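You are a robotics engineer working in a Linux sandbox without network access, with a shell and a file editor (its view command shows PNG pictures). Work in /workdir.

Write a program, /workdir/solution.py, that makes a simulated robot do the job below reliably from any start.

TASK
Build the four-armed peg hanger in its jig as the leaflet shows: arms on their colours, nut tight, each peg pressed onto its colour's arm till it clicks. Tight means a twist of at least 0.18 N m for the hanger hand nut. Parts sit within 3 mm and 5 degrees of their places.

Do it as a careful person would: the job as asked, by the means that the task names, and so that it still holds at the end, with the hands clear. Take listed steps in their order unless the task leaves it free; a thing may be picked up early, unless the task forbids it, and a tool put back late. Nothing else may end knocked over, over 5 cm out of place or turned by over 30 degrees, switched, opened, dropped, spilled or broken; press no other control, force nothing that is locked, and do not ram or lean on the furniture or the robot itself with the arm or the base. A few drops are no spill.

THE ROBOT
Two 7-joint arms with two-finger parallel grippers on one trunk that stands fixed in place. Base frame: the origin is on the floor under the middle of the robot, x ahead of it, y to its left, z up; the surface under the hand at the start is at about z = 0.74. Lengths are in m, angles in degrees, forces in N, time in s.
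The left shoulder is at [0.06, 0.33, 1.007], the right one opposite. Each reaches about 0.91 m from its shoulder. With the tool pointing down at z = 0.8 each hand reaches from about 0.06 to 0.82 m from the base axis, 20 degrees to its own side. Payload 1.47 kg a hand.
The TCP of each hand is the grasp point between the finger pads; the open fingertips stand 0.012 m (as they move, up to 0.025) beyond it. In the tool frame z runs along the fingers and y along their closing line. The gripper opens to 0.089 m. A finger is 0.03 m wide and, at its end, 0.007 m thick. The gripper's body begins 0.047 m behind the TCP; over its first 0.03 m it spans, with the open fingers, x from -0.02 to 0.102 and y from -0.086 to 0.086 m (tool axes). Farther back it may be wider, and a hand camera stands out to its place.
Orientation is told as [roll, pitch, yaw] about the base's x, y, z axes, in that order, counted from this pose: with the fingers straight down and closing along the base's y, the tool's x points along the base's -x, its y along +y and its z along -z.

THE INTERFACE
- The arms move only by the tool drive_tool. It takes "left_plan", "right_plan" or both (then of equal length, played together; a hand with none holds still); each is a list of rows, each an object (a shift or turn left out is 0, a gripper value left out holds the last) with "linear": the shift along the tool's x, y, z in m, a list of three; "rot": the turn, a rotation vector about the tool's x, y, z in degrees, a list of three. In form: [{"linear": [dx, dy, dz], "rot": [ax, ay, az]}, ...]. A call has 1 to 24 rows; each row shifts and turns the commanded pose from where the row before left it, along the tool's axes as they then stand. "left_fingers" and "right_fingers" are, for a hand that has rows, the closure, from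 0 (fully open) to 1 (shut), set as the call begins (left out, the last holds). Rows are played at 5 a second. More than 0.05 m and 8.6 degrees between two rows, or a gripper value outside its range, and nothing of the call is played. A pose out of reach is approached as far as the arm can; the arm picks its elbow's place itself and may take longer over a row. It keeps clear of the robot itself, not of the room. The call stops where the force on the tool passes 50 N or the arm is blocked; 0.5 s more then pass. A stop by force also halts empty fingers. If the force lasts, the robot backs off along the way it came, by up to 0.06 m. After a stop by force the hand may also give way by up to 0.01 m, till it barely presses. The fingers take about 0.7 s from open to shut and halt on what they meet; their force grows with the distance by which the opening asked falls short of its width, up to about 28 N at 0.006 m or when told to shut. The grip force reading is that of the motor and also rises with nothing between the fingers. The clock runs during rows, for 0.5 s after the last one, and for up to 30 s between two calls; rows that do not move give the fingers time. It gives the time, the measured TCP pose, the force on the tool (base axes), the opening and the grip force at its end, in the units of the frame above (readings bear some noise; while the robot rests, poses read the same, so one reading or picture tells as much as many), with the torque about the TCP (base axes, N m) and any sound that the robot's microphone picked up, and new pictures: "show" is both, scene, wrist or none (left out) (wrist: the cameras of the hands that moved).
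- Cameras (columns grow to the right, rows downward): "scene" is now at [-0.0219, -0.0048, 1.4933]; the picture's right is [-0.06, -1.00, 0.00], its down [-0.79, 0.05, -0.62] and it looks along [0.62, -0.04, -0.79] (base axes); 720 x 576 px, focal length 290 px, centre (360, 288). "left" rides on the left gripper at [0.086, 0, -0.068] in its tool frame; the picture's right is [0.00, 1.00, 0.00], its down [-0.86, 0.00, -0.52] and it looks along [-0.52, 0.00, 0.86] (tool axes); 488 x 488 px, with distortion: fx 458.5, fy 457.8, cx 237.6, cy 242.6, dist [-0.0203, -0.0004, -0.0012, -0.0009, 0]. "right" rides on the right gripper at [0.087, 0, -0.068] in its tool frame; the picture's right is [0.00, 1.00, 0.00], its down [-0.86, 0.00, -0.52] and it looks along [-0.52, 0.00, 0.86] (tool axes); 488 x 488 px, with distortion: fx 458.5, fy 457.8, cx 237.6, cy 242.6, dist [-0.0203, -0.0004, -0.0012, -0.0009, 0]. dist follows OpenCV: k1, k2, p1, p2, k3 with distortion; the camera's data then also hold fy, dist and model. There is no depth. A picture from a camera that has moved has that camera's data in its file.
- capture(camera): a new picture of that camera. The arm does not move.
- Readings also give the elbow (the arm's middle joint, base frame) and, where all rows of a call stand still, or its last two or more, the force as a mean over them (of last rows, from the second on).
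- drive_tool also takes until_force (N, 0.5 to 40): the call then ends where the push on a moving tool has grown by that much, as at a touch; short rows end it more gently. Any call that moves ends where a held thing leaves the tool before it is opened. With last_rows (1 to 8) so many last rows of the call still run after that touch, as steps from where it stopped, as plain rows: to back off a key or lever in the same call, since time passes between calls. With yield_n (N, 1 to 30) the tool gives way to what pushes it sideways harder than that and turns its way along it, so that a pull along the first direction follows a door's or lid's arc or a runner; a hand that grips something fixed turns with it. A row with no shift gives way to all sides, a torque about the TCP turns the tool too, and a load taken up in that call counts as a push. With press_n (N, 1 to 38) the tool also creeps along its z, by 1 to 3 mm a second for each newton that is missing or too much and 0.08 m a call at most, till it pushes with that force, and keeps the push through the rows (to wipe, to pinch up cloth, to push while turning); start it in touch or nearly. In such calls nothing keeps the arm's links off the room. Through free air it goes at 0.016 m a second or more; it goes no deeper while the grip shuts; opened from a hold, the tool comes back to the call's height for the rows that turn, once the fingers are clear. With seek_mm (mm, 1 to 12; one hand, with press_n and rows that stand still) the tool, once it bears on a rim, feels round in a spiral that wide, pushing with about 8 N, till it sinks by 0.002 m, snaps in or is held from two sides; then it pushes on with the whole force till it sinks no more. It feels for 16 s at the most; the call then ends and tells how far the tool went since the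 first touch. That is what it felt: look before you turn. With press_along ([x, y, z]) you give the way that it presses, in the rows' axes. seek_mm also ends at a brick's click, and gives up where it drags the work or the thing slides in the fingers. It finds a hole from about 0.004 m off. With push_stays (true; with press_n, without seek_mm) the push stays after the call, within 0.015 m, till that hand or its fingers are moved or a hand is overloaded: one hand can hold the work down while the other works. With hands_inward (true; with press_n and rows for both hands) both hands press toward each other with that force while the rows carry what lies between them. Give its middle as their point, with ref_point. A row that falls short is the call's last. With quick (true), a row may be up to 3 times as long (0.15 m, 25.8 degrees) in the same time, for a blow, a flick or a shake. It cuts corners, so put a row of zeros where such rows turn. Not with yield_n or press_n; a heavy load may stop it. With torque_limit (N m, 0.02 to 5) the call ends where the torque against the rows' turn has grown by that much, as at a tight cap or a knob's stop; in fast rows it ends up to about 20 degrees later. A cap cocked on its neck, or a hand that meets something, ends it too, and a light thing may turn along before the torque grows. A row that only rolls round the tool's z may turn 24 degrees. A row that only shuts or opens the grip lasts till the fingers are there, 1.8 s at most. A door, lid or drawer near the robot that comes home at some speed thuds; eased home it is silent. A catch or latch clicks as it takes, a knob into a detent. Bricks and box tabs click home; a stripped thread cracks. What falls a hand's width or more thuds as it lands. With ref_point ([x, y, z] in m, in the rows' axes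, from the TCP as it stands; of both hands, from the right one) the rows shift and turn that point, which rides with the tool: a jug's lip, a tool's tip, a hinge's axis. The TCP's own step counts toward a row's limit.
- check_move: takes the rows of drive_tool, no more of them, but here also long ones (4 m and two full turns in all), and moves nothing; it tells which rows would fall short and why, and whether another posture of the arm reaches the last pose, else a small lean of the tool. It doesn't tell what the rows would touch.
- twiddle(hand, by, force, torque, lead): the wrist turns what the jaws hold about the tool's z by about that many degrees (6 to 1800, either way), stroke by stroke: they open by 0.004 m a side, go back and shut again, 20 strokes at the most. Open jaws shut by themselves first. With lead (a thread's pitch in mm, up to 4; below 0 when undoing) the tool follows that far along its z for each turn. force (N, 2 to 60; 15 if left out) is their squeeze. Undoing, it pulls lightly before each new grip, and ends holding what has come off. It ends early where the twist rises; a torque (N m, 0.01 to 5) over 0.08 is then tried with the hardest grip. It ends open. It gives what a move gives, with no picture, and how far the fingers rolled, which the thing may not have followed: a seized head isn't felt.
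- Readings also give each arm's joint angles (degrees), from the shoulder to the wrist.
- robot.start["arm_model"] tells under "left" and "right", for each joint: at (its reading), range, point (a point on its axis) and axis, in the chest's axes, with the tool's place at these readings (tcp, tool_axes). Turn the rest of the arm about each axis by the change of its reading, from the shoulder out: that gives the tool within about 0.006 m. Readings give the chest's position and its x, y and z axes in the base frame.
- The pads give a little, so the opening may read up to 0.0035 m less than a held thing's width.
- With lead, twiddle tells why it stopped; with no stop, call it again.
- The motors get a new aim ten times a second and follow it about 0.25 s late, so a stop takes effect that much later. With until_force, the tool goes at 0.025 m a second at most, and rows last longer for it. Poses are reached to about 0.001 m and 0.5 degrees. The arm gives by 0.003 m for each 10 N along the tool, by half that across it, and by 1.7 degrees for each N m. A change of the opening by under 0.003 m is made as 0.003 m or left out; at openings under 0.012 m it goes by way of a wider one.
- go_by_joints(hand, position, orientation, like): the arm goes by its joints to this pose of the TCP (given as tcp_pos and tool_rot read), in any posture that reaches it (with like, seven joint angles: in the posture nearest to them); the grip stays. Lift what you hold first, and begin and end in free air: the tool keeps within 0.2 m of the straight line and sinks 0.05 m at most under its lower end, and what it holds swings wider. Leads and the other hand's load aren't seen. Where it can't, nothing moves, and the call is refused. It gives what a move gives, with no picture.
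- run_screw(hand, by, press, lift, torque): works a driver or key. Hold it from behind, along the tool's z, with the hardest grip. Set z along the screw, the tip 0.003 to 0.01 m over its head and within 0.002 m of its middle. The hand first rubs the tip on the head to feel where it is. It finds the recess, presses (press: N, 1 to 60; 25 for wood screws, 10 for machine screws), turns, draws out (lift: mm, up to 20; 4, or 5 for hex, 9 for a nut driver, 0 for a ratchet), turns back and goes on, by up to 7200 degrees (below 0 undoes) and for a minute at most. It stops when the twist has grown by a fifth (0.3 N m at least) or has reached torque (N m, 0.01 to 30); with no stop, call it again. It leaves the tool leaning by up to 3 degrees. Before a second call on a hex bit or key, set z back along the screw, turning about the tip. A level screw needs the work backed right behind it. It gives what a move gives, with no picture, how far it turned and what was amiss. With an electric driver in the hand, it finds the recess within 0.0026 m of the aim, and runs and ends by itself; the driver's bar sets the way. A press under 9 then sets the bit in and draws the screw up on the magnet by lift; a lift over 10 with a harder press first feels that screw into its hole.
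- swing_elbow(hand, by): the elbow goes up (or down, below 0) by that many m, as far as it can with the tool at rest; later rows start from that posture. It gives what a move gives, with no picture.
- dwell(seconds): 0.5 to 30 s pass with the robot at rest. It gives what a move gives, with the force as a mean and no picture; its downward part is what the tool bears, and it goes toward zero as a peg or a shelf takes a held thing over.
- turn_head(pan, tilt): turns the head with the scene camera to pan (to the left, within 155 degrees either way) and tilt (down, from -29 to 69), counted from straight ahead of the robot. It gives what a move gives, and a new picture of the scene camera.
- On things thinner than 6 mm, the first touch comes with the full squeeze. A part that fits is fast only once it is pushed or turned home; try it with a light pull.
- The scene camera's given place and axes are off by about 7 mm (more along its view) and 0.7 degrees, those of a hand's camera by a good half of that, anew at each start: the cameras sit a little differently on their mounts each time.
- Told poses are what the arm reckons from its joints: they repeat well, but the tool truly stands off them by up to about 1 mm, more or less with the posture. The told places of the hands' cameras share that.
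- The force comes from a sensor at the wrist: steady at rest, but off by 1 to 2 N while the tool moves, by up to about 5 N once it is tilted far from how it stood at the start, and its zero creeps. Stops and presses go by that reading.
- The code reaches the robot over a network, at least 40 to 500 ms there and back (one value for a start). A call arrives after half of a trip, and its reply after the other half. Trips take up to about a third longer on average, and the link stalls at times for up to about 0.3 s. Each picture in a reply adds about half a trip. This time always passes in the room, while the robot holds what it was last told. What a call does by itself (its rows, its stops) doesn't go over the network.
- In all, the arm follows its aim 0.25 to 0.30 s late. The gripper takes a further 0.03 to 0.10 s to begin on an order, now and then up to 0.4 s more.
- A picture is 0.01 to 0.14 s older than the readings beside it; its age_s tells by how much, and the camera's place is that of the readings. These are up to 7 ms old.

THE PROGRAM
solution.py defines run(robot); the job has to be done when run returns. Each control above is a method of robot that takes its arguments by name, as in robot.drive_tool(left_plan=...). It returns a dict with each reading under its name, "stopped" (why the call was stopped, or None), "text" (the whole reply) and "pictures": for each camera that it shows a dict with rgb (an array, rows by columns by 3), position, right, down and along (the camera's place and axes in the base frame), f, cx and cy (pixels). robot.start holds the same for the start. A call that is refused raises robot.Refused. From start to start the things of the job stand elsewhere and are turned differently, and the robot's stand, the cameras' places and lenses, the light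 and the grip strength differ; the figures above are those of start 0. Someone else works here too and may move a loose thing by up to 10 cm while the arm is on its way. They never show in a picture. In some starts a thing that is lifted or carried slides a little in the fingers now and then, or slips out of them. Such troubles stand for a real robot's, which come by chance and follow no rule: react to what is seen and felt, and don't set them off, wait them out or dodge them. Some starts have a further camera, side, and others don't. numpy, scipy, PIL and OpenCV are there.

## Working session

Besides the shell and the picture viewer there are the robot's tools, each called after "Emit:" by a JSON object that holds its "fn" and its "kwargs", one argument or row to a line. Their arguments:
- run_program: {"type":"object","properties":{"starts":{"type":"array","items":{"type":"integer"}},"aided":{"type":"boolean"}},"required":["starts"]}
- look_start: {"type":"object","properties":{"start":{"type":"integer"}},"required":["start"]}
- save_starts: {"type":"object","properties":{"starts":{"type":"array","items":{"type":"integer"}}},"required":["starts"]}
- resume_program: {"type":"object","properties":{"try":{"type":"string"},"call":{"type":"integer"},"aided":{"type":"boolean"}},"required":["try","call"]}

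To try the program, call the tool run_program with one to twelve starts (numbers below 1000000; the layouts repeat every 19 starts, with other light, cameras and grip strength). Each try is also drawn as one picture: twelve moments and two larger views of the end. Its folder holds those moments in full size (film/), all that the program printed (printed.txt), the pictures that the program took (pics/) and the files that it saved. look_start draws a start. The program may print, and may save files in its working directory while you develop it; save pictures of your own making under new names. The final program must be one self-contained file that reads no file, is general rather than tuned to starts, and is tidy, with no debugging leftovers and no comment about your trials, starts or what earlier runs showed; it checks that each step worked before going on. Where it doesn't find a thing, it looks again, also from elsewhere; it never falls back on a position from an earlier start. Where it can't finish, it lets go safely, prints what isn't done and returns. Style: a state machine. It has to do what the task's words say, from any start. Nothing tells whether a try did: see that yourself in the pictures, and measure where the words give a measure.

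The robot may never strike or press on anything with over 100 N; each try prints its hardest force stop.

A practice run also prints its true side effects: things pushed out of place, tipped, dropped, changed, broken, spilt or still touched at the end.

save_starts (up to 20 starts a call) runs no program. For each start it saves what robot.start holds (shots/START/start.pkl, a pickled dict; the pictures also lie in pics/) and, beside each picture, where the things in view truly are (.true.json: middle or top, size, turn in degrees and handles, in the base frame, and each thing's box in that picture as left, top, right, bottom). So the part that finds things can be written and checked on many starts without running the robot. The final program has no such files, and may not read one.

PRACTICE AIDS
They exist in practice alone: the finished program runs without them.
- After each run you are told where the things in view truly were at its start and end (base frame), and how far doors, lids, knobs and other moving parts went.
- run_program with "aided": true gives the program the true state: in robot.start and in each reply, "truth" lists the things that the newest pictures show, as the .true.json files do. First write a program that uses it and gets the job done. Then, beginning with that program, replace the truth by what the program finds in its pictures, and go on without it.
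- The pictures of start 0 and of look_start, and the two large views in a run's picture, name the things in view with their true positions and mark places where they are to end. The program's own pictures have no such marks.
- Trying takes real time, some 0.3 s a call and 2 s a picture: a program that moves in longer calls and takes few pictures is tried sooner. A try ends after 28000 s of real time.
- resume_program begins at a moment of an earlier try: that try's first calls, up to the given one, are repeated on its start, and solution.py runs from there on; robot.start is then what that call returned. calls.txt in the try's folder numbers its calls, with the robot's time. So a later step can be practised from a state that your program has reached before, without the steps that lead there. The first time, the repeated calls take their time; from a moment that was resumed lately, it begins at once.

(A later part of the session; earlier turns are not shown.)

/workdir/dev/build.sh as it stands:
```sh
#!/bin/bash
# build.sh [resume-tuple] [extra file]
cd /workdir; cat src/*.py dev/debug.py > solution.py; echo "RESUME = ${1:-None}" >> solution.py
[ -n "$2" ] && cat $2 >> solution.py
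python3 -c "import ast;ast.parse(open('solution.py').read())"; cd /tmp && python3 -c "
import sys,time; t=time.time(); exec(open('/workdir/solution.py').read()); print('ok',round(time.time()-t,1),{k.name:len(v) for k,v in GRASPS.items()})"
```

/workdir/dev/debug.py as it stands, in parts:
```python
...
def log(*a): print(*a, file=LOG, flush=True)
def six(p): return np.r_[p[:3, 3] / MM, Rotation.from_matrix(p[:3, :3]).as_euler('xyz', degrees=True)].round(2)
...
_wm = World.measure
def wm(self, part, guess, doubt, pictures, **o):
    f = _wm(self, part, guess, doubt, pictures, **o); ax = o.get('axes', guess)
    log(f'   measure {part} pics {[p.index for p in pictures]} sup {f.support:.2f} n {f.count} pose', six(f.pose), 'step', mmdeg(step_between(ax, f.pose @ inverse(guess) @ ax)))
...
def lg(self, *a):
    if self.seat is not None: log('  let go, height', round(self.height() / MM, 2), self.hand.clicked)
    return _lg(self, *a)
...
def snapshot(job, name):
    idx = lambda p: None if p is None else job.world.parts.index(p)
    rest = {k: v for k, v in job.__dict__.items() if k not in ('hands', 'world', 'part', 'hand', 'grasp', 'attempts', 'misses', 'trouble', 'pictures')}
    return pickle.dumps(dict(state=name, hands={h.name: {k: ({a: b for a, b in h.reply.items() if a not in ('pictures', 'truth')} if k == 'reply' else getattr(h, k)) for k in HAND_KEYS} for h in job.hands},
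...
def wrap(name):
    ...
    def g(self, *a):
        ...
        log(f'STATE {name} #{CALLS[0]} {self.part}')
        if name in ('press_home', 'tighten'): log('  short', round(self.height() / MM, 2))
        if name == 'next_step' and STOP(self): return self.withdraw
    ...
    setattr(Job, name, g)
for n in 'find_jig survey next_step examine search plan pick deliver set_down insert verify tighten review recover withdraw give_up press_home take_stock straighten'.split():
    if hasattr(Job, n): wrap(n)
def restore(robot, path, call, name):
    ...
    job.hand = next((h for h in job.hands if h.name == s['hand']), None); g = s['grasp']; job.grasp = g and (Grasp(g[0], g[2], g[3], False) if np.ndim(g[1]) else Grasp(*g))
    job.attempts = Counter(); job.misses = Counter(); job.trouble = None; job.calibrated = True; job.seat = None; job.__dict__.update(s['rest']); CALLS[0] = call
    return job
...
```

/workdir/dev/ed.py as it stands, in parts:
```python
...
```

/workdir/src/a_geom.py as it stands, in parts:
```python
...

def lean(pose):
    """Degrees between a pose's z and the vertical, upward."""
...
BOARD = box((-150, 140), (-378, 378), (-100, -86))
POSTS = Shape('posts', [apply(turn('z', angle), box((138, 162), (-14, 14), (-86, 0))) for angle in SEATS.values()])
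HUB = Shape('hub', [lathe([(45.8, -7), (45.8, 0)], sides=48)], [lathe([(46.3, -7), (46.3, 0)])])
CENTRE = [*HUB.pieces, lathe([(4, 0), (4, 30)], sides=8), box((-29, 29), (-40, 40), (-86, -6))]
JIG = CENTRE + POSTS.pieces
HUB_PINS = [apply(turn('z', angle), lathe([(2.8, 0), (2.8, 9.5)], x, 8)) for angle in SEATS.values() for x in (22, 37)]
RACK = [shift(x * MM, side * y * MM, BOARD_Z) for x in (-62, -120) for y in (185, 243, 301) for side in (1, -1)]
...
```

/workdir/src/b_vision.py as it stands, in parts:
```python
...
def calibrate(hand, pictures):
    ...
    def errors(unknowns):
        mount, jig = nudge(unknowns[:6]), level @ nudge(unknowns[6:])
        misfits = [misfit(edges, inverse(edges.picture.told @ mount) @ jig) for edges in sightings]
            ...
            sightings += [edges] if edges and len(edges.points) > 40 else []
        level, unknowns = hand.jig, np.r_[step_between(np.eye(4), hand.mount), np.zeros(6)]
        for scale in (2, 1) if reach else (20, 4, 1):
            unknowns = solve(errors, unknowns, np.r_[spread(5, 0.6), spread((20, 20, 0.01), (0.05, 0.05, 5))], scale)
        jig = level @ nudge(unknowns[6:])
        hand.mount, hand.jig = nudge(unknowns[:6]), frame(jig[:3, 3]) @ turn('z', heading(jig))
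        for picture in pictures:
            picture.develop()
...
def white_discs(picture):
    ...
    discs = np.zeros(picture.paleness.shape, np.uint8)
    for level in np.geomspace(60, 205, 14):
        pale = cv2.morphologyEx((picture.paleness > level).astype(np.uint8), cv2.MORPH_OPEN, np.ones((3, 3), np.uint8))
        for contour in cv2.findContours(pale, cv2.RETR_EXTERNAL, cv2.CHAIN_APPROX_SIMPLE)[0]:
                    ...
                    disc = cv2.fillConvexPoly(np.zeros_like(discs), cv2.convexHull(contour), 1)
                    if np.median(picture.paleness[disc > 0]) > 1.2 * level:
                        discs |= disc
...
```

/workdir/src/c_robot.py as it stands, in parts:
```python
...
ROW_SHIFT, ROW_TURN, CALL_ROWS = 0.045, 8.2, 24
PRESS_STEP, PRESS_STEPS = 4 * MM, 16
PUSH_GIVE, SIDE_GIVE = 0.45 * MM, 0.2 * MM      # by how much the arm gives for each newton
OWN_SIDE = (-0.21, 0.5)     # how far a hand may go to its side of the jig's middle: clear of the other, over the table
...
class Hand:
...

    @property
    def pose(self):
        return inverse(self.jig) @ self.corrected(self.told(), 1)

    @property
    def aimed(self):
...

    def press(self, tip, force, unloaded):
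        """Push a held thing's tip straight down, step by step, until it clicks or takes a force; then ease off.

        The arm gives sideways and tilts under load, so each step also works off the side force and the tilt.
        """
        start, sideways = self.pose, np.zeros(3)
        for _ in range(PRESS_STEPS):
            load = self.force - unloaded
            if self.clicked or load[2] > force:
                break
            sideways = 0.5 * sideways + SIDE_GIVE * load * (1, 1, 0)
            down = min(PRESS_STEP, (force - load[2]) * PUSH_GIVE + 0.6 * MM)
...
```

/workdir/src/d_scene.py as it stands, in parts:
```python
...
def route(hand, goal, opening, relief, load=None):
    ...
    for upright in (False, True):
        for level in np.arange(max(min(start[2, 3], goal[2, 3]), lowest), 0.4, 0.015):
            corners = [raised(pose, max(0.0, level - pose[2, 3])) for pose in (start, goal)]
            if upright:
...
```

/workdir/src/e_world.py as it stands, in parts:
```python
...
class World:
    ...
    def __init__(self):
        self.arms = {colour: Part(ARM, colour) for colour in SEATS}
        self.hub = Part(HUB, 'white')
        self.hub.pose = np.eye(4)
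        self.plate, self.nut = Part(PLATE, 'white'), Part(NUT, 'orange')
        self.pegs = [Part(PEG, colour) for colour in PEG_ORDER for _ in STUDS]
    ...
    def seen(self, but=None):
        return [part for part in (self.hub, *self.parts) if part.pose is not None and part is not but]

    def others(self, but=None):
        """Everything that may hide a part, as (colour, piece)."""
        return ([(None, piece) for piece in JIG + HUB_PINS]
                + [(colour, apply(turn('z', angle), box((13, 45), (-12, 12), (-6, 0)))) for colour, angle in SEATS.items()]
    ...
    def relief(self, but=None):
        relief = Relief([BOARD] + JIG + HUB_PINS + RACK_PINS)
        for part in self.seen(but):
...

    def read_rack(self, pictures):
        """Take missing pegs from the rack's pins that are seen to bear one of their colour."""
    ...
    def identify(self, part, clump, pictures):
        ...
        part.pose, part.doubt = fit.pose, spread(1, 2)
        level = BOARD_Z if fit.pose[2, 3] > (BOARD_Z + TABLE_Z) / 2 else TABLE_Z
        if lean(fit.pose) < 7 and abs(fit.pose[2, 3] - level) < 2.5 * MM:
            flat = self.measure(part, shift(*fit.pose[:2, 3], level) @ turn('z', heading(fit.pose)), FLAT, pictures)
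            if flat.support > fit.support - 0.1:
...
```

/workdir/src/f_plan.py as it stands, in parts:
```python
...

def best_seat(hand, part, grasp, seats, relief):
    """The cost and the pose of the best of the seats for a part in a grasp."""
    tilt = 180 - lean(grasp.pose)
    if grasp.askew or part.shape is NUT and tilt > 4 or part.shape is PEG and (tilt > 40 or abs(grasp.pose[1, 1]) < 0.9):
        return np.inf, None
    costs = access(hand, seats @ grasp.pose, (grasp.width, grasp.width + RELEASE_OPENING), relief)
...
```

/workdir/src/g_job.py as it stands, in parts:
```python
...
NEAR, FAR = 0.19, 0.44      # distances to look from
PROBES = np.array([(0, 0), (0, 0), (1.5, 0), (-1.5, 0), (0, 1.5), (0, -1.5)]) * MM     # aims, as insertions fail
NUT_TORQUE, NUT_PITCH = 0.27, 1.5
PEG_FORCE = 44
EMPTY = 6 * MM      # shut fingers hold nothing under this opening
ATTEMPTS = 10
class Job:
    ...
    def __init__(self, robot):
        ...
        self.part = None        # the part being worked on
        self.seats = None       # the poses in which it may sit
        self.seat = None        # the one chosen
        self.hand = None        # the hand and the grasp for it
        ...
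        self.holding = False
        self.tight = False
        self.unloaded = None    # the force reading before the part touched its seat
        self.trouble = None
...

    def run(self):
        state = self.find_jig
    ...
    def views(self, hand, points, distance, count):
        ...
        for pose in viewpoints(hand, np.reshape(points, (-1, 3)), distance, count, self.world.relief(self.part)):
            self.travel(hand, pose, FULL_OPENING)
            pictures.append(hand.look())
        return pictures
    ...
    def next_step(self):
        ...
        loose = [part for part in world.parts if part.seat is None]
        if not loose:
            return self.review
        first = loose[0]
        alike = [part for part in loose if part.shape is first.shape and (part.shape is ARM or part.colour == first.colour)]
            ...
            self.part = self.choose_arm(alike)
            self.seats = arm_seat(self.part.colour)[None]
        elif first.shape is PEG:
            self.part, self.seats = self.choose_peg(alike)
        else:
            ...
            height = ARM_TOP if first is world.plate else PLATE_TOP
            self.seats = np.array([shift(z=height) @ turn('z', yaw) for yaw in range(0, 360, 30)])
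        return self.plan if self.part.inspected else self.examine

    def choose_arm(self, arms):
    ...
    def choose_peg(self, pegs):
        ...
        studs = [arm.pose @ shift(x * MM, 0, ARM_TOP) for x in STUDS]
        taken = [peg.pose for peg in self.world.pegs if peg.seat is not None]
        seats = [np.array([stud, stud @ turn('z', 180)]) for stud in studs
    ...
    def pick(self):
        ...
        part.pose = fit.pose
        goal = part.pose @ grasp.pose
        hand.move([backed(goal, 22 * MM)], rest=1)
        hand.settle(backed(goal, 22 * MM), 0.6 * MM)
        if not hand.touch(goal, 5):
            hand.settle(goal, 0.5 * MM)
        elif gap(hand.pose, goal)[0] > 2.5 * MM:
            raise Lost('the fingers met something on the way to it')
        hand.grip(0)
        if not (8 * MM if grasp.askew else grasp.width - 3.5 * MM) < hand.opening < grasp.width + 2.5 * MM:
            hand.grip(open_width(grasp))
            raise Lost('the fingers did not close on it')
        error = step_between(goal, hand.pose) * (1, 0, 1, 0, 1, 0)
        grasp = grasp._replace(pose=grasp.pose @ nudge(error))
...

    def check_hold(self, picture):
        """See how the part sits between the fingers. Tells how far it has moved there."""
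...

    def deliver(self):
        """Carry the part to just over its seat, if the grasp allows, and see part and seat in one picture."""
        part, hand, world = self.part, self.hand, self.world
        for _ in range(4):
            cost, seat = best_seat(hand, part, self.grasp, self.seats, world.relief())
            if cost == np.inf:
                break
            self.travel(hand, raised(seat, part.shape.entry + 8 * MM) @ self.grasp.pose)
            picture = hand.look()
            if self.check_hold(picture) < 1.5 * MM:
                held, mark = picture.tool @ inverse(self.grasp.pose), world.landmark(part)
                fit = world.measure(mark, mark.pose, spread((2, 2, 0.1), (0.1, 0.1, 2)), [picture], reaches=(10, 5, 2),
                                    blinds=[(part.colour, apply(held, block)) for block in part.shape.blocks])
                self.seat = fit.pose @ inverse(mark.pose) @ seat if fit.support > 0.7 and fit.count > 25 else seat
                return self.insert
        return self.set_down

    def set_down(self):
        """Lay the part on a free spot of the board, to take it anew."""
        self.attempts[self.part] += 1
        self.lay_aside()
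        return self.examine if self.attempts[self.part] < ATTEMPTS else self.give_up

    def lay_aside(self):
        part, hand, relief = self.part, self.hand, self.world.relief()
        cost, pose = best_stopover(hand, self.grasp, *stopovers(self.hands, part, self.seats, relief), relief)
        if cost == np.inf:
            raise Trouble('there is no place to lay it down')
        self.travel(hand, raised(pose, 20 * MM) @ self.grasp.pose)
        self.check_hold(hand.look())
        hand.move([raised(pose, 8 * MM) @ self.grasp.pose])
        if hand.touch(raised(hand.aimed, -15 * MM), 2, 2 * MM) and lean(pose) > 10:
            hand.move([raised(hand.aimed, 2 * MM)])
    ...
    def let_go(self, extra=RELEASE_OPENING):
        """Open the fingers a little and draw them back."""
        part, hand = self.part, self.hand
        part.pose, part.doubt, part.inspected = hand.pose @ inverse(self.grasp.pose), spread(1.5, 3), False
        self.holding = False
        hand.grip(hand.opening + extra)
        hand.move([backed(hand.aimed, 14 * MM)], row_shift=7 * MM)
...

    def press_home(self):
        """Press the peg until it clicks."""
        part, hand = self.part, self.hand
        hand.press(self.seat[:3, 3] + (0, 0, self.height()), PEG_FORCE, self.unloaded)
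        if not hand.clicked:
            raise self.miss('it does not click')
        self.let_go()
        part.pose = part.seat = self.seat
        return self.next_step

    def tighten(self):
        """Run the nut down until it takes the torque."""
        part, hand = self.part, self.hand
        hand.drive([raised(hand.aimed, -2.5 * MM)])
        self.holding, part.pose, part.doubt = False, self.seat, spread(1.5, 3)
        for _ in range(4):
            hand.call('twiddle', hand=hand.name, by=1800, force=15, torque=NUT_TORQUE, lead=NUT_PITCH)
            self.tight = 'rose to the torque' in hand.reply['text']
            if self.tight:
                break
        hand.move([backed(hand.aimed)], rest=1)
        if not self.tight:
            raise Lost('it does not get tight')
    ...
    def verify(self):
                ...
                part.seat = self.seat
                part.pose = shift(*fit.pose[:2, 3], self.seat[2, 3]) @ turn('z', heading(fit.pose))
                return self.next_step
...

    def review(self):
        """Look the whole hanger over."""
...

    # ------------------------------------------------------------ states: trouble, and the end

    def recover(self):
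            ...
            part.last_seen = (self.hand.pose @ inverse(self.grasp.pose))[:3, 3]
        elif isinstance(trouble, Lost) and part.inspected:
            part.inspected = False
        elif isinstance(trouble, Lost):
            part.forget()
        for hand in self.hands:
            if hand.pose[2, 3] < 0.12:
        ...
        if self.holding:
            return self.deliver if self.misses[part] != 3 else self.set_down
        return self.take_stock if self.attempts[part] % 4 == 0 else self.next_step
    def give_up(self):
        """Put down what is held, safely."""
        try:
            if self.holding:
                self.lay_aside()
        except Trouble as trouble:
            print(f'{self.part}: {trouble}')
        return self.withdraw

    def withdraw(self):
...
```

```bash
cd /workdir && cat > /tmp/e.py <<'EOF'
import sys; sys.path.insert(0,'dev')
from ed import *
sub(A,"""def lean(pose):""",'''def level(pose, height):
    """A pose laid flat at a height."""
    return shift(*pose[:2, 3], height) @ turn('z', heading(pose))


def lean(pose):''')
sub(A,"""POSTS = Shape('posts', [apply(turn('z', angle), box((138, 162), (-14, 14), (-86, 0))) for angle in SEATS.values()])
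""","""POST_BLOCKS = [apply(turn('z', angle), box((138, 162), (-14, 14), (-86, 0))) for angle in SEATS.values()]
POSTS = Shape('posts', POST_BLOCKS, POST_BLOCKS)
""")
sub(A,"JIG = CENTRE + POSTS.pieces\n","")
sub(B,"""        level, unknowns = hand.jig, np.r_""","""        before, unknowns = hand.jig, np.r_""")
sub(B,"nudge(unknowns[:6]), level @ nudge(unknowns[6:])","nudge(unknowns[:6]), before @ nudge(unknowns[6:])")
sub(B,"""        jig = level @ nudge(unknowns[6:])
        hand.mount, hand.jig = nudge(unknowns[:6]), frame(jig[:3, 3]) @ turn('z', heading(jig))
""","""        hand.mount, hand.jig = nudge(unknowns[:6]), level(before @ nudge(unknowns[6:]), before[2, 3])
""")
sub(B,"""    for level in np.geomspace(60, 205, 14):
        pale = cv2.morphologyEx((picture.paleness > level)""","""    for brightness in np.geomspace(60, 205, 14):
        pale = cv2.morphologyEx((picture.paleness > brightness)""")
sub(B,"> 1.2 * level:","> 1.2 * brightness:")
sub(D,"""        for level in np.arange(max(min(start[2, 3], goal[2, 3]), lowest), 0.4, 0.015):
            corners = [raised(pose, max(0.0, level - pose[2, 3])) for pose in (start, goal)]""","""        for height in np.arange(max(min(start[2, 3], goal[2, 3]), lowest), 0.4, 0.015):
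            corners = [raised(pose, max(0.0, height - pose[2, 3])) for pose in (start, goal)]""")
sub(W,"""        self.hub = Part(HUB, 'white')
        self.hub.pose = np.eye(4)
""","""        self.hub, self.posts = Part(HUB, 'white'), Part(POSTS, 'wood')
        self.hub.pose = self.posts.pose = np.eye(4)
""")
sub(W,"in (self.hub, *self.parts) if","in (self.hub, self.posts, *self.parts) if")
sub(W,"for piece in JIG + HUB_PINS]","for piece in CENTRE + HUB_PINS]")
sub(W,"Relief([BOARD] + JIG + HUB_PINS","Relief([BOARD] + CENTRE + HUB_PINS")
sub(W,"""    def read_rack(self, pictures):""",'''    def pegs_on(self, arm):
        """The pegs that sit on an arm, from the hub outward."""
        pegs = [peg for peg in self.pegs if peg.colour == arm.colour and peg.seat is not None]
        return sorted(pegs, key=lambda peg: np.linalg.norm(peg.pose[:2, 3]))

    def follow(self, arm, pictures, blinds=()):
        """Measure how a seated arm has swung on its pins, taking its pegs along. Tells whether it was seen."""
        guess = arm.seat @ nudge(step_between(arm.seat, arm.pose) * (0, 1, 0, 0, 0, 1))
        fit = self.measure(arm, guess, spread((2, 2, 0.1), (0.1, 0.1, 4)), pictures, blinds, reaches=(24, 12, 6, 3, 2),
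                           axes=guess @ shift(np.mean(HOLES) * MM))
        if fit.support < 0.7 or fit.count < 25:
            return False
        change = level(fit.pose, 0) @ inverse(arm.pose)
        for part in [arm] + self.pegs_on(arm):
            part.pose = change @ part.pose
        return True

    def read_rack(self, pictures):''')
sub(W,"""        level = BOARD_Z if fit.pose[2, 3] > (BOARD_Z + TABLE_Z) / 2 else TABLE_Z
        if lean(fit.pose) < 7 and abs(fit.pose[2, 3] - level) < 2.5 * MM:
            flat = self.measure(part, shift(*fit.pose[:2, 3], level) @ turn('z', heading(fit.pose)), FLAT, pictures)""","""        ground = BOARD_Z if fit.pose[2, 3] > (BOARD_Z + TABLE_Z) / 2 else TABLE_Z
        if lean(fit.pose) < 7 and abs(fit.pose[2, 3] - ground) < 2.5 * MM:
            flat = self.measure(part, level(fit.pose, ground), FLAT, pictures)""")
sub(C,'''    def press(self, tip, force, unloaded):
        """Push a held thing's tip straight down, step by step, until it clicks or takes a force; then ease off.

        The arm gives sideways and tilts under load, so each step also works off the side force and the tilt.
        """
        start, sideways = self.pose, np.zeros(3)
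        for _ in range(PRESS_STEPS):
            load = self.force - unloaded
            if self.clicked or load[2] > force:
                break
''','''    def press(self, tip, depth, unloaded):
        """Push a held thing's tip straight down, step by step, until it clicks; then ease off.

        It pushes harder only as the thing sinks, and no further than depth. The arm gives sideways and tilts under
        load, so each step also works off the side force and the tilt.
        """
        start, sideways = self.pose, np.zeros(3)
        for _ in range(PRESS_STEPS):
            load, sunk = self.force - unloaded, (start - self.pose)[2, 3]
            force = np.interp(sunk, (0.5 * MM, 2 * MM), PRESS_FORCES)
            if self.clicked or load[2] > force or sunk > depth:
                break
''')
sub(C,"PRESS_STEP, PRESS_STEPS = 4 * MM, 16\n","PRESS_STEP, PRESS_STEPS, PRESS_FORCES = 4 * MM, 16, (22, 44)\n")
s=open(G).read()
a=s.index("    def deliver(self):"); b=s.index("    def set_down(self):")
s=s[:a]+'''    def deliver(self):
        """Carry the part to just over its seat, if the grasp allows, and see part and seat in one picture.

        A peg is held a little aside for that, as it does not stand out against its arm.
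        """
        part, hand, world = self.part, self.hand, self.world
        for _ in range(4):
            cost, seat = best_seat(hand, part, self.grasp, self.seats, world.relief())
            if cost == np.inf:
                break
            overs = [seat @ shift(0, side * ASIDE * (part.shape is PEG), part.shape.entry + 8 * MM) @ self.grasp.pose
                     for side in (1, -1)]
            self.travel(hand, max(overs, key=lambda pose: hand.posture(pose).spare))
            picture = hand.look()
            if self.check_hold(picture) < 1.5 * MM:
                self.seat = self.sight_seat(seat, picture)
                return self.insert
        return self.set_down

    def sight_seat(self, seat, picture):
        """A seat where a picture shows it, going by the thing that the held part is to be put on."""
        part, world = self.part, self.world
        mark, held = world.landmark(part), picture.tool @ inverse(self.grasp.pose)
        place, blinds = inverse(mark.pose) @ seat, [(part.colour, apply(held, block)) for block in part.shape.blocks]
        if part.shape is PEG:
            if not world.follow(mark, [picture], blinds) and not self.misses[part]:
                raise self.miss('its arm is not where it was')
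            return mark.pose @ place
        fit = world.measure(mark, mark.pose, spread((2, 2, 0.1), (0.1, 0.1, 2)), [picture], blinds, reaches=(10, 5, 2))
        return fit.pose @ place if fit.support > 0.7 and fit.count > 25 else seat

'''+s[b:]
a=s.index("    def press_home(self):"); b=s.index("    def tighten(self):")
s=s[:a]+'''    def press_home(self):
        """Press the peg until it clicks."""
        part, hand = self.part, self.hand
        if self.height() > 2 * MM:
            hand.press(self.seat[:3, 3] + (0, 0, self.height()), self.height() + 3 * MM, self.unloaded)
        if hand.clicked:
            self.let_go()
            part.seat = self.seat
            return self.next_step
        if hand.touch(raised(hand.aimed, 12 * MM), 8):
            self.let_go()
            return self.verify
        raise self.miss('it does not click')

'''+s[b:]
a=s.index("    def review(self):"); b=s.index("    # ------------------------------------------------------------ states: trouble, and the end")
s=s[:a]+'''    def realign(self):
        """Measure anew where the jig stands and how the arms lie on it, as both give to a push."""
        world = self.world
        pictures = self.views(self.hand, (0, 0, 0), FAR, 3)
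        fit = world.measure(world.posts, np.eye(4), spread((8, 8, 0.3), (0.1, 0.1, 2)), pictures, reaches=(14, 8, 4, 2))
        if fit.support > 0.5 and fit.count > 120:
            for hand in self.hands:
                hand.jig = hand.jig @ level(fit.pose, 0)
            for picture in pictures:
                picture.develop()
        for arm in world.arms.values():
            if arm.seat is not None:
                world.follow(arm, pictures)
        return self.deliver if self.holding else self.review

    def review(self):
        """Look at the next arm from over its outer peg. The arms keep some play, and may have swung aside."""
        if not self.unchecked:
            return self.withdraw
        arm = self.unchecked[0]
        peg = self.part = self.world.pegs_on(arm)[-1]
        options = [option for option in pick_options(self.hands, peg, self.world.relief(peg)) if is_square(option.grasp)]
        if options:
            _, self.hand, self.grasp = options[0]
            self.travel(self.hand, backed(peg.pose @ self.grasp.pose), open_width(self.grasp))
            self.world.follow(arm, [self.hand.look()])
            self.seat = peg.pose @ shift(y=step_between(peg.pose, arm.seat @ inverse(arm.pose) @ peg.pose)[1])
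            if gap(self.seat, peg.pose)[0] > STRAIGHT and self.misses[arm] < 3:
                self.misses[arm] += 1
                return self.straighten
        self.unchecked.pop(0)
        return self.review

    def straighten(self):
        """Lead the arm back to its line by its outer peg."""
        hand, goal = self.hand, self.seat @ self.grasp.pose
        self.close_on(self.part.pose @ self.grasp.pose)
        if not hand.touch(goal, 4, MM):
            hand.settle(goal)
        self.open_up(SPARE_OPENING)
        return self.review

'''+s[b:]
open(G,'w').write(s)
sub(G,"""        goal = part.pose @ grasp.pose
        hand.move([backed(goal, 22 * MM)], rest=1)
        hand.settle(backed(goal, 22 * MM), 0.6 * MM)
        if not hand.touch(goal, 5):
            hand.settle(goal, 0.5 * MM)
        elif gap(hand.pose, goal)[0] > 2.5 * MM:
            raise Lost('the fingers met something on the way to it')
        hand.grip(0)
        if not (8 * MM if grasp.askew else grasp.width - 3.5 * MM) < hand.opening < grasp.width + 2.5 * MM:
            hand.grip(open_width(grasp))
            raise Lost('the fingers did not close on it')
""","""        goal = part.pose @ grasp.pose
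        self.close_on(goal)
""")
sub(G,"""    def check_hold(self, picture):""",'''    def close_on(self, goal):
        """Go the last stretch to a part and grip it."""
        hand, grasp = self.hand, self.grasp
        hand.move([backed(goal, 22 * MM)], rest=1)
        hand.settle(backed(goal, 22 * MM), 0.6 * MM)
        if not hand.touch(goal, 5):
            hand.settle(goal, 0.5 * MM)
        elif gap(hand.pose, goal)[0] > 2.5 * MM:
            raise Lost('the fingers met something on the way to it')
        hand.grip(0)
        if not (8 * MM if grasp.askew else grasp.width - 3.5 * MM) < hand.opening < grasp.width + 2.5 * MM:
            hand.grip(open_width(grasp))
            raise Lost('the fingers did not close on it')

    def check_hold(self, picture):''')
sub(G,'''        """Open the fingers a little and draw them back."""
        part, hand = self.part, self.hand
        part.pose, part.doubt, part.inspected = hand.pose @ inverse(self.grasp.pose), spread(1.5, 3), False
        self.holding = False
        hand.grip''','''        """Leave the held part where it is."""
        part = self.part
        part.pose, part.doubt, part.inspected = self.hand.pose @ inverse(self.grasp.pose), spread(1.5, 3), False
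        self.holding = False
        self.open_up(extra)

    def open_up(self, extra):
        """Open the fingers a little and draw them back."""
        hand = self.hand
        hand.grip''')
sub(G,"part.pose = shift(*fit.pose[:2, 3], self.seat[2, 3]) @ turn('z', heading(fit.pose))","part.pose = level(fit.pose, self.seat[2, 3])")
sub(G,"PEG_FORCE = 44\n","ASIDE = 24 * MM\nSTRAIGHT = 1.2 * MM     # how far an arm's end may lie off its line\n")
sub(G,"PROBES = np.array([(0, 0), (0, 0), (1.5, 0), (-1.5, 0), (0, 1.5), (0, -1.5)]) * MM","PROBES = np.array([(0, 0), (0, 0), (1.6, 0), (-1.6, 0), (0, 0), (0, 1.4), (0, -1.4), (3, 0), (-3, 0)]) * MM")
sub(G,"        self.seats = None       # the poses in which it may sit\n","        self.places = None      # the poses in which it may sit, on its landmark\n")
sub(G,"""        self.tight = False
        self.unloaded""","""        self.unchecked = list(self.world.arms.values())
        self.unloaded""")
sub(G,"""            self.tight = 'rose to the torque' in hand.reply['text']
            if self.tight:""","""            tight = 'rose to the torque' in hand.reply['text']
            if tight:""")
sub(G,"if not self.tight:","if not tight:")
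sub(G,"""    def run(self):""",'''    @property
    def seats(self):
        return self.world.landmark(self.part).pose @ self.places

    def run(self):''')
sub(G,"""        if not loose:
            return self.review
""","""        if not loose:
            return self.realign
""")
sub(G,"""            self.seats = arm_seat(self.part.colour)[None]
        elif first.shape is PEG:
            self.part, self.seats = self.choose_peg(alike)""","""            seats = arm_seat(self.part.colour)[None]
        elif first.shape is PEG:
            self.part, seats = self.choose_peg(alike)""")
sub(G,"""            self.seats = np.array([shift(z=height) @ turn('z', yaw) for yaw in range(0, 360, 30)])
""","""            seats = np.array([shift(z=height) @ turn('z', yaw) for yaw in range(0, 360, 30)])
        self.places = inverse(world.landmark(self.part).pose) @ seats
""")
sub(G,"taken = [peg.pose for peg in self.world.pegs if peg.seat is not None]","taken = [peg.pose for peg in self.world.pegs_on(arm)]")
sub(G,"""            self.travel(hand, pose, FULL_OPENING)
            pictures""","""            self.travel(hand, pose, None if self.holding else FULL_OPENING)
            pictures""")
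sub(G,"""        elif isinstance(trouble, Lost) and part.inspected:
            part.inspected = False
        elif isinstance(trouble, Lost):
            part.forget()
""","""        elif isinstance(trouble, Lost) and part.seat is None:
            if not part.inspected:
                part.forget()
            part.inspected = False
""")
sub(G,"return self.deliver if self.misses[part] != 3 else self.set_down","return {1: self.realign, 4: self.set_down}.get(self.misses[part], self.deliver)")
sub(G,'''        """Put down what is held, safely."""
        try:
            if self.holding:
                self.lay_aside()
        except Trouble as trouble:
            print(f'{self.part}: {trouble}')
        return self.withdraw
''','''        """Put down what is held: on a free spot, or else on whatever is under it."""
        for put_down in (self.lay_aside, self.lower):
            try:
                if self.holding:
                    put_down()
            except Trouble as trouble:
                print(f'{self.part}: {trouble}')
        return self.withdraw

    def lower(self):
        self.hand.touch(raised(self.hand.aimed, TABLE_Z - self.hand.aimed[2, 3]), 3, 10 * MM)
        self.let_go()
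''')
sub(F,'''def best_seat(hand, part, grasp, seats, relief):
    """The cost and the pose of the best of the seats for a part in a grasp."""
    tilt = 180 - lean(grasp.pose)
    if grasp.askew or part.shape is NUT and tilt > 4 or part.shape is PEG and (tilt > 40 or abs(grasp.pose[1, 1]) < 0.9):
''','''def is_square(grasp):
    """Whether a grasp holds a peg from above by its flat sides."""
    return lean(grasp.pose) > 140 and abs(grasp.pose[1, 1]) > 0.9


def best_seat(hand, part, grasp, seats, relief):
    """The cost and the pose of the best of the seats for a part in a grasp."""
    if grasp.askew or part.shape is NUT and lean(grasp.pose) < 176 or part.shape is PEG and not is_square(grasp):
''')
sub(DBG,"take_stock straighten'","take_stock straighten realign'")
sub(DBG,"def wm(self, part, guess, doubt, pictures, **o):\n    f = _wm(self, part, guess, doubt, pictures, **o)","def wm(self, part, guess, doubt, pictures, blinds=(), **o):\n    f = _wm(self, part, guess, doubt, pictures, blinds, **o)")
sub(DBG,"'misses', 'trouble', 'pictures')","'misses', 'trouble', 'pictures', 'unchecked')")
sub(DBG,"job.seat = None; job.__dict__","job.seat = None; job.unchecked = list(job.world.arms.values()); job.__dict__")
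sub(DBG,"log('  let go, height', round(self.height() / MM, 2), self.hand.clicked)","log('  let go', self.part, mmdeg(step_between(self.seat, self.hand.pose @ inverse(self.grasp.pose))), self.hand.clicked)")
sub(DBG,"log('  short', round(self.height() / MM, 2))","log('  short', mmdeg(step_between(self.seat, self.hand.pose @ inverse(self.grasp.pose))), 'seat', six(self.seat))")
EOF
python3 /tmp/e.py && grep -n "JIG\b\|\blevel\b" src/*.py | cut -c1-140; dev/build.sh '("/workdir/runs/010_start21/dump.pkl", 304, "next_step")'
```

```text
src/a_geom.py:82:def level(pose, height):
src/b_vision.py:162:    """Fit the camera's mount, and the jig's place on its level, to the seats and posts as seen from several sides."""
src/b_vision.py:180:        hand.mount, hand.jig = nudge(unknowns[:6]), level(before @ nudge(unknowns[6:]), before[2, 3])
src/e_world.py:5:FLAT = spread((3, 3, 0.2), (0.3, 0.3, 10))      # the doubt about a part that stands on a known level
src/e_world.py:78:        change = level(fit.pose, 0) @ inverse(arm.pose)
src/e_world.py:142:            flat = self.measure(part, level(fit.pose, ground), FLAT, pictures)
src/g_job.py:430:                part.pose = level(fit.pose, self.seat[2, 3])
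src/g_job.py:442:                hand.jig = hand.jig @ level(fit.pose, 0)
ok 1.5 {'arm': 6060, 'clamp plate': 72, 'nut': 816, 'peg': 26}
```

```bash
cd /workdir && cat > /tmp/e.py <<'EOF'
import sys; sys.path.insert(0,'dev')
from ed import *
sub(G,"""            self.let_go()
            part.seat = self.seat
            return self.next_step""","""            self.let_go()
            part.pose = part.seat = self.seat
            return self.next_step""")
s=open(G).read()
a=s.index("    def review(self):"); b=s.index("    def straighten(self):")
s=s[:a]+'''    def review(self):
        """Look at the next arm from over its outer peg. The arms keep some play, and may have swung aside."""
        if not self.to_review:
            return self.withdraw
        arm = self.to_review.pop(0)
        peg = self.part = self.world.pegs_on(arm)[-1]
        options = [option for option in pick_options(self.hands, peg, self.world.relief(peg)) if is_square(option.grasp)]
        if options:
            _, self.hand, self.grasp = options[0]
            self.travel(self.hand, backed(peg.pose @ self.grasp.pose), open_width(self.grasp))
            self.world.follow(arm, [self.hand.look()])
            self.seat = peg.pose @ nudge(step_between(peg.pose, arm.seat @ inverse(arm.pose) @ peg.pose) * SIDEWAYS)
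            if gap(self.seat, peg.pose)[0] > STRAIGHT:
                return self.straighten
        self.to_review = [other for other in self.to_review if other is not arm]
        return self.review

'''+s[b:]
open(G,'w').write(s)
sub(G,"self.unchecked = list(self.world.arms.values())","self.to_review = [arm for arm in self.world.arms.values() for _ in range(3)]")
sub(W,"* (0, 1, 0, 0, 0, 1))","* SIDEWAYS)")
sub(W,"FLAT = spread","SIDEWAYS = (0, 1, 0, 0, 0, 1)       # the part of a step that a seated arm's play allows\nFLAT = spread")
sub(DBG,"'unchecked')","'to_review')")
sub(DBG,"job.unchecked = list(job.world.arms.values())","job.to_review = [a for a in job.world.arms.values() for _ in range(3)]")
EOF
python3 /tmp/e.py; dev/build.sh '("/workdir/runs/010_start21/dump.pkl", 304, "next_step")'
```

```text
ok 1.6 {'arm': 6060, 'clamp plate': 72, 'nut': 816, 'peg': 26}
```

Emit:
{"fn": "resume_program", "kwargs": {
  "try": "010_start21",
  "call": 304
}}

```text
start 21: the program ran to its end; ended at 615 s after 0 calls; force stops 0; side effects: none; picture: runs/012_start21/film.png
truly, at the start (base frame, m): pink hanger arm middle [0.521, -0.265, 0.762], turned 0.0 degrees; yellow hanger arm middle [0.521, 0.15, 0.762], turned 0.0 degrees; blue hanger arm middle [0.521, 0.205, 0.762], turned 0.0 degrees; green hanger arm middle [0.482, -0.138, 0.762], turned -160.0 degrees; hanger clamp plate middle [0.46, 0.357, 0.759], turned 21.0 degrees; hanger hand nut middle [0.445, -0.407, 0.762], turned 72.0 degrees; pink hanger peg middle [0.399, -0.273, 0.782], turned 0.0 degrees; pink hanger peg middle [0.399, 0.155, 0.782], turned 0.0 degrees; pink hanger peg middle [0.341, -0.331, 0.782], turned 0.0 degrees; yellow hanger peg middle [0.341, 0.213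, 0.782], turned 0.0 degrees; yellow hanger peg middle [0.341, -0.215, 0.782], turned 0.0 degrees; yellow hanger peg middle [0.399, 0.271, 0.782], turned 0.0 degrees; blue hanger peg middle [0.399, 0.213, 0.782], turned 0.0 degrees; blue hanger peg middle [0.341, 0.271, 0.782], turned 0.0 degrees; blue hanger peg middle [0.399, -0.215, 0.782], turned 0.0 degrees; green hanger peg middle [0.341, -0.273, 0.782], turned 0.0 degrees
truly, at the end (base frame, m): pink hanger arm middle [0.523, -0.092, 0.847], turned -45.0 degrees; yellow hanger arm middle [0.524, 0.032, 0.847], turned 45.0 degrees; blue hanger arm middle [0.4, 0.035, 0.847], turned 134.0 degrees; green hanger arm middle [0.398, -0.091, 0.847], turned -136.0 degrees; hanger clamp plate middle [0.461, -0.029, 0.856], turned 60.0 degrees; hanger hand nut middle [0.461, -0.03, 0.871], turned 173.0 degrees; pink hanger peg middle [0.399, -0.273, 0.782], turned 0.0 degrees; pink hanger peg middle [0.399, 0.155, 0.782], turned 0.0 degrees; pink hanger peg middle [0.341, -0.331, 0.782], turned 0.0 degrees; yellow hanger peg middle [0.341, 0.213, 0.782], turned 0.0 degrees; yellow hanger peg middle [0.341, -0.215, 0.782], turned 0.0 degrees; yellow hanger peg middle [0.399, 0.271, 0.782], turned 0.0 degrees; blue hanger peg middle [0.399, 0.213, 0.782], turned 0.0 degrees; blue hanger peg middle [0.341, 0.271, 0.782], turned 0.0 degrees; blue hanger peg middle [0.399, -0.215, 0.782], turned 0.0 degrees; green hanger peg middle [0.341, -0.273, 0.782], turned 0.0 degrees
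^^^^^^^^^^^^^^^^^^^^^^^^^^^^^^^^^^^^^^^^^^^^^^^^^^^^^^
                parts=[{k: v for k, v in p.__dict__.items() if k != 'shape'} for p in job.world.parts], part=idx(job.part),
                ^^^^^^^^^^^^^^^^^^^^^^^^^^^^^^^^^^^^^^^^^^^^^^^^^^^^^^^^^^^^^^^^^^^^^^^^^^^^^^^^^^^^^^^^^^^^^^^^^^^^^^^^^^^
                hand=job.hand and job.hand.name, grasp=job.grasp and tuple(job.grasp), rest=rest))
                ^^^^^^^^^^^^^^^^^^^^^^^^^^^^^^^^^^^^^^^^^^^^^^^^^^^^^^^^^^^^^^^^^^^^^^^^^^^^^^^^^^
_pickle.PicklingError: Can't pickle <class '<run_path>.Job'>: import of module '<run_path>' failed
```

```bash
cd /workdir && python3 - <<'EOF'
import sys; sys.path.insert(0,'dev')
from ed import *
sub(DBG,"'pictures', 'to_review')","'pictures', 'to_review', 'find_jig')")
sub(DBG,"job.__dict__.update(s['rest'])","job.__dict__.update({k: v for k, v in s['rest'].items() if k != 'seats'})")
EOF
dev/build.sh '("/workdir/runs/010_start21/dump.pkl", 304, "next_step")'
```

```text
ok 1.6 {'arm': 6060, 'clamp plate': 72, 'nut': 816, 'peg': 26}
```

Emit:
{"fn": "resume_program", "kwargs": {
  "try": "010_start21",
  "call": 304
}}

```text
start 21: the program ran to its end; ended at 1420 s after 537 calls; force stops 0; side effects: none; picture: runs/013_start21/film.png
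truly, at the start (base frame, m): pink hanger arm middle [0.521, -0.265, 0.762], turned 0.0 degrees; yellow hanger arm middle [0.521, 0.15, 0.762], turned 0.0 degrees; blue hanger arm middle [0.521, 0.205, 0.762], turned 0.0 degrees; green hanger arm middle [0.482, -0.138, 0.762], turned -160.0 degrees; hanger clamp plate middle [0.46, 0.357, 0.759], turned 21.0 degrees; hanger hand nut middle [0.445, -0.407, 0.762], turned 72.0 degrees; pink hanger peg middle [0.399, -0.273, 0.782], turned 0.0 degrees; pink hanger peg middle [0.399, 0.155, 0.782], turned 0.0 degrees; pink hanger peg middle [0.341, -0.331, 0.782], turned 0.0 degrees; yellow hanger peg middle [0.341, 0.213, 0.782], turned 0.0 degrees; yellow hanger peg middle [0.341, -0.215, 0.782], turned 0.0 degrees; yellow hanger peg middle [0.399, 0.271, 0.782], turned 0.0 degrees; blue hanger peg middle [0.399, 0.213, 0.782], turned 0.0 degrees; blue hanger peg middle [0.341, 0.271, 0.782], turned 0.0 degrees; blue hanger peg middle [0.399, -0.215, 0.782], turned 0.0 degrees; green hanger peg middle [0.341, -0.273, 0.782], turned 0.0 degrees
truly, at the end (base frame, m): pink hanger arm middle [0.524, -0.092, 0.847], turned -45.0 degrees; yellow hanger arm middle [0.526, 0.032, 0.847], turned 43.0 degrees; blue hanger arm middle [0.401, 0.035, 0.847], turned 133.0 degrees; green hanger arm middle [0.399, -0.09, 0.847], turned -135.0 degrees; hanger clamp plate middle [0.462, -0.028, 0.856], turned 60.0 degrees; hanger hand nut middle [0.461, -0.029, 0.871], turned 173.0 degrees; pink hanger peg middle [0.542, -0.11, 0.877], turned -45.0 degrees; pink hanger peg middle [0.514, -0.082, 0.877], turned -45.0 degrees; pink hanger peg middle [0.571, -0.138, 0.877], turned -45.0 degrees; yellow hanger peg middle [0.545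, 0.05, 0.877], turned 44.0 degrees; yellow hanger peg middle [0.574, 0.077, 0.877], turned 44.0 degrees; yellow hanger peg middle [0.516, 0.022, 0.877], turned 44.0 degrees; blue hanger peg middle [0.383, 0.054, 0.878], turned -47.0 degrees; blue hanger peg middle [0.356, 0.083, 0.877], turned -47.0 degrees; blue hanger peg middle [0.411, 0.024, 0.877], turned -46.0 degrees; green hanger peg middle [0.38, -0.108, 0.877], turned 45.0 degrees
pink peg: its arm is not where it was
yellow peg: it does not click
yellow peg: it does not click
yellow peg: it does not click
yellow peg: it does not click
yellow peg: it does not click
The hanger is built.
```

```bash
cd /workdir && cat > dev/pg.sh <<'EOF'
#!/bin/bash
# one line per peg attempt
python3 - "$@" <<'PY'
import sys,re
for run in sys.argv[1:]:
    L=open(f'/workdir/runs/{run}/log.txt').read().split('\n'); state=''; out=''; print(run)
    def nums(s): return [float(x) for x in re.findall(r'-?\d+\.?\d*',s)]
    for l in L:
        if l.startswith('STATE'):
            state=l.split()[1]; peg=l.endswith('peg')
            if state in('deliver','realign','review','next_step','recover','withdraw') and out: print(out); out=''
            if peg and state in('deliver','realign','review'): out=f'{state[:3]} {l.split()[2]} {l.split()[3][:2]}'; held=0; F=[]
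            if peg and state=='straighten': out+=' STRAIGHTEN'
            continue
        if not out: continue
        if 'measure' in l:
            m=re.search(r'measure (.*?) pics .*sup (\S+) n (\d+) pose (\[.*?\]) step (\[.*?\])',l); st=nums(m[5])
            if m[1].endswith('peg'):
                held+=1
                if held%2==0: out+=f' hold {m[2]}/{m[3]} ({st[0]:.1f},{st[1]:.1f},{st[2]:.1f})'
            else: p=nums(m[4]); out+=f' {m[1][:2]}.{m[1].split()[-1]} {m[2]}/{m[3]} ({st[0]:.1f},{st[1]:.1f},{st[5]:.1f}) h{p[5]:.1f}'
        if l.startswith('  grasp') and state=='deliver': g=nums(l[l.index('['):]); out+=f' {l.split()[1][0]} p{g[4]:.0f}'
        if l.startswith('  short'): s=nums(l); out+=f' | touch ({s[0]:.1f},{s[1]:.1f},{s[2]:.1f})'
        if state in('press_home','straighten') and ' F [' in l:
            f=nums(l[l.index(' F ['):])[:3]; F.append(f)
        if 'let go' in l or 'TROUBLE' in l:
            if F: out+=f' n{len(F)} Fz{max(f[2] for f in F):.0f} side{max((f[0]**2+f[1]**2)**.5 for f in F):.1f}'
            if 'let go' in l: s=nums(l[l.index('['):]); out+=f' end ({s[0]:.1f},{s[1]:.1f},{s[2]:.1f}) {l.split()[-1]}'
            else: out+=' '+l[8:50]
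PY
EOF
chmod +x dev/pg.sh; dev/pg.sh 013_start21
```

```text
013_start21
del #318 pi hold 0.92/34 (-0.4,0.1,0.6) pi.arm 0.60/77 (-0.0,-0.1,0.0) h-44.5 Trouble its arm is not where it was
rea #321 pi wo.posts 0.59/196 (0.4,-0.1,0.0) h0.0 ye.arm 0.94/132 (-0.1,-0.5,0.1) h44.6 bl.arm 0.71/143 (0.7,-0.8,-1.4) h133.4 gr.arm 1.00/197 (-1.1,-0.6,-0.9) h-135.7 pi.arm 0.98/128 (-0.5,-0.1,0.0) h-44.6
del #328 pi hold 0.95/36 (-0.8,0.1,0.8) pi.arm 0.65/83 (-0.0,-0.2,-0.0) h-44.6 l p-0 | touch (0.3,-0.4,4.9) n7 Fz22 side3.7 end (0.9,-0.1,-1.1) True
del #356 pi hold 0.98/41 (0.1,0.1,0.3) pi.arm 1.00/99 (0.9,-0.9,0.7) h-43.8 r p1 | touch (-0.1,0.2,3.8) n5 Fz14 side3.5 end (-0.2,1.5,-1.1) True
del #383 pi hold 0.95/42 (0.9,0.1,-0.8) pi.arm 1.00/56 (0.8,0.2,1.0) h-42.9 r p12 | touch (-0.6,0.8,5.0) n7 Fz24 side4.5 end (-0.4,2.3,-1.8) True
del #411 ye hold 0.81/34 (0.1,-0.1,1.5) hold 0.81/35 (-0.4,-0.0,0.3) ye.arm 0.92/118 (0.0,-0.1,1.5) h46.1 l p-1 | touch (-0.0,0.2,4.7) n7 Fz23 side3.9 Trouble it does not click
rea #427 ye wo.posts 0.70/200 (-0.1,-0.0,-0.0) h-0.0 ye.arm 0.94/161 (-1.0,-1.0,-0.4) h45.6 bl.arm 0.70/105 (-0.8,1.8,1.3) h134.8 gr.arm 0.91/144 (0.2,1.9,1.4) h-134.4 pi.arm 1.00/112 (0.3,0.2,0.6) h-42.3
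del #434 ye hold 0.83/34 (-0.3,-0.1,0.2) ye.arm 0.99/128 (0.0,0.2,0.1) h45.8 l p-1 | touch (0.3,0.0,3.6) n9 Fz23 side4.3 Trouble it does not click
del #450 ye hold 0.79/31 (-0.2,-0.0,0.1) ye.arm 0.99/130 (0.0,-0.1,-0.6) h45.2 l p-1 | touch (1.8,-0.3,3.9) n7 Fz22 side3.7 Trouble it does not click
del #465 ye hold 0.82/32 (-0.3,-0.0,0.2) ye.arm 0.98/129 (0.0,-0.3,-0.3) h44.9 l p-1 | touch (-1.7,0.1,2.5) n6 Fz21 side4.4 end (-2.0,-0.7,-3.0) True
del #494 ye hold 0.78/29 (0.2,-0.0,1.4) ye.arm 0.99/92 (-0.6,0.2,-0.6) h44.3 l p0 | touch (0.1,0.6,4.2) n7 Fz25 side4.2 end (0.2,-0.7,-1.9) True
del #522 ye hold 0.76/42 (1.6,0.1,0.5) hold 0.85/45 (1.1,0.1,-1.4) ye.arm 0.76/41 (-1.3,0.3,-0.6) h43.6 l p19 | touch (-0.4,0.3,5.2) n9 Fz23 side4.0 Trouble it does not click
rea #542 ye wo.posts 0.72/191 (0.1,0.1,-0.0) h-0.0 ye.arm 0.89/100 (-0.8,-0.9,-0.5) h43.2 bl.arm 0.74/116 (-0.9,-0.4,-1.0) h133.8 gr.arm 0.95/132 (0.4,-0.1,-1.1) h-135.5 pi.arm 1.00/124 (0.5,-0.4,-0.8) h-43.1
del #548 ye hold 0.87/47 (1.0,0.1,-1.1) ye.arm 0.80/44 (-1.2,1.0,-0.3) h42.9 l p19 | touch (0.3,0.5,4.3) n7 Fz22 side3.6 Trouble it does not click
del #562 ye hold 0.93/50 (1.1,0.1,-1.1) ye.arm 0.56/31 (-0.9,0.1,-0.6) h42.2 l p19 | touch (2.2,-0.2,2.5) n5 Fz16 side3.9 end (2.2,-1.6,-1.6) True
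del #592 bl hold 1.00/41 (-0.3,0.1,0.3) bl.arm 1.00/63 (-0.0,-0.4,-0.2) h133.5 r p0 | touch (-0.1,0.1,4.8) n6 Fz21 side3.9 end (0.1,0.9,-0.8) True
del #622 bl hold 0.97/37 (-0.7,0.1,0.5) bl.arm 0.84/81 (0.0,0.7,-0.7) h132.8 l p-0 | touch (-0.4,-0.3,3.7) n4 Fz14 side3.3 end (-0.2,-0.3,0.1) True
del #643 bl hold 0.98/40 (-0.7,0.1,0.7) bl.arm 1.00/61 (-1.1,-0.8,0.7) h133.4 l p12 | touch (-0.3,-0.4,4.3) n5 Fz20 side4.5 end (0.1,-0.4,-1.5) True
del #670 gr hold 0.95/40 (-0.7,-0.1,0.7) gr.arm 1.00/62 (-0.0,0.3,0.0) h-135.5 r p0 | touch (-0.4,0.0,4.9) n5 Fz17 side5.2 end (0.2,0.1,-1.0) True
del #699 gr hold 1.00/43 (-0.7,0.0,0.7) gr.arm 0.92/97 (0.0,-0.7,0.6) h-134.9 r p12 | touch (0.1,-0.2,5.9) n6 Fz25 side5.2 end (0.9,-0.5,-0.9) True
del #728 gr hold 0.94/50 (0.5,-0.0,-0.6) gr.arm 0.94/47 (-0.7,-0.1,0.1) h-134.7 r p24 | touch (0.0,-0.5,5.4) n6 Fz30 side3.9 end (-0.5,-0.2,-0.2) True
rea #746 gr wo.posts 0.75/230 (0.1,0.3,0.0) h0.0 ye.arm 0.97/107 (-0.0,0.6,0.2) h43.0 bl.arm 0.97/115 (-0.2,-0.3,0.0) h133.5 gr.arm 0.99/139 (-0.8,-0.6,0.4) h-134.4 pi.arm 0.99/116 (0.1,1.3,0.8) h-42.3
rev #754 gr ye.arm 0.95/57 (0.2,-0.7,0.0) h43.1 STRAIGHTEN
rev #767 ye ye.arm 0.55/32 (1.0,1.4,1.6) h44.7 STRAIGHTEN
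rev #780 ye ye.arm 0.53/30 (0.7,1.2,1.9) h45.0 STRAIGHTEN
rev #795 ye bl.arm 0.98/84 (0.0,-1.0,0.7) h134.2 STRAIGHTEN
rev #807 bl bl.arm 0.97/75 (-0.0,0.5,0.9) h135.1
rev #809 bl gr.arm 0.96/81 (-0.0,-0.0,0.8) h-133.6 STRAIGHTEN
rev #824 gr gr.arm 0.96/73 (-0.0,-0.5,-1.0) h-134.6
rev #826 gr pi.arm 0.98/86 (0.0,0.9,-0.0) h-42.3 STRAIGHTEN
rev #837 pi pi.arm 0.75/58 (-0.6,-1.2,-2.2) h-44.5
rev #839 pi
```

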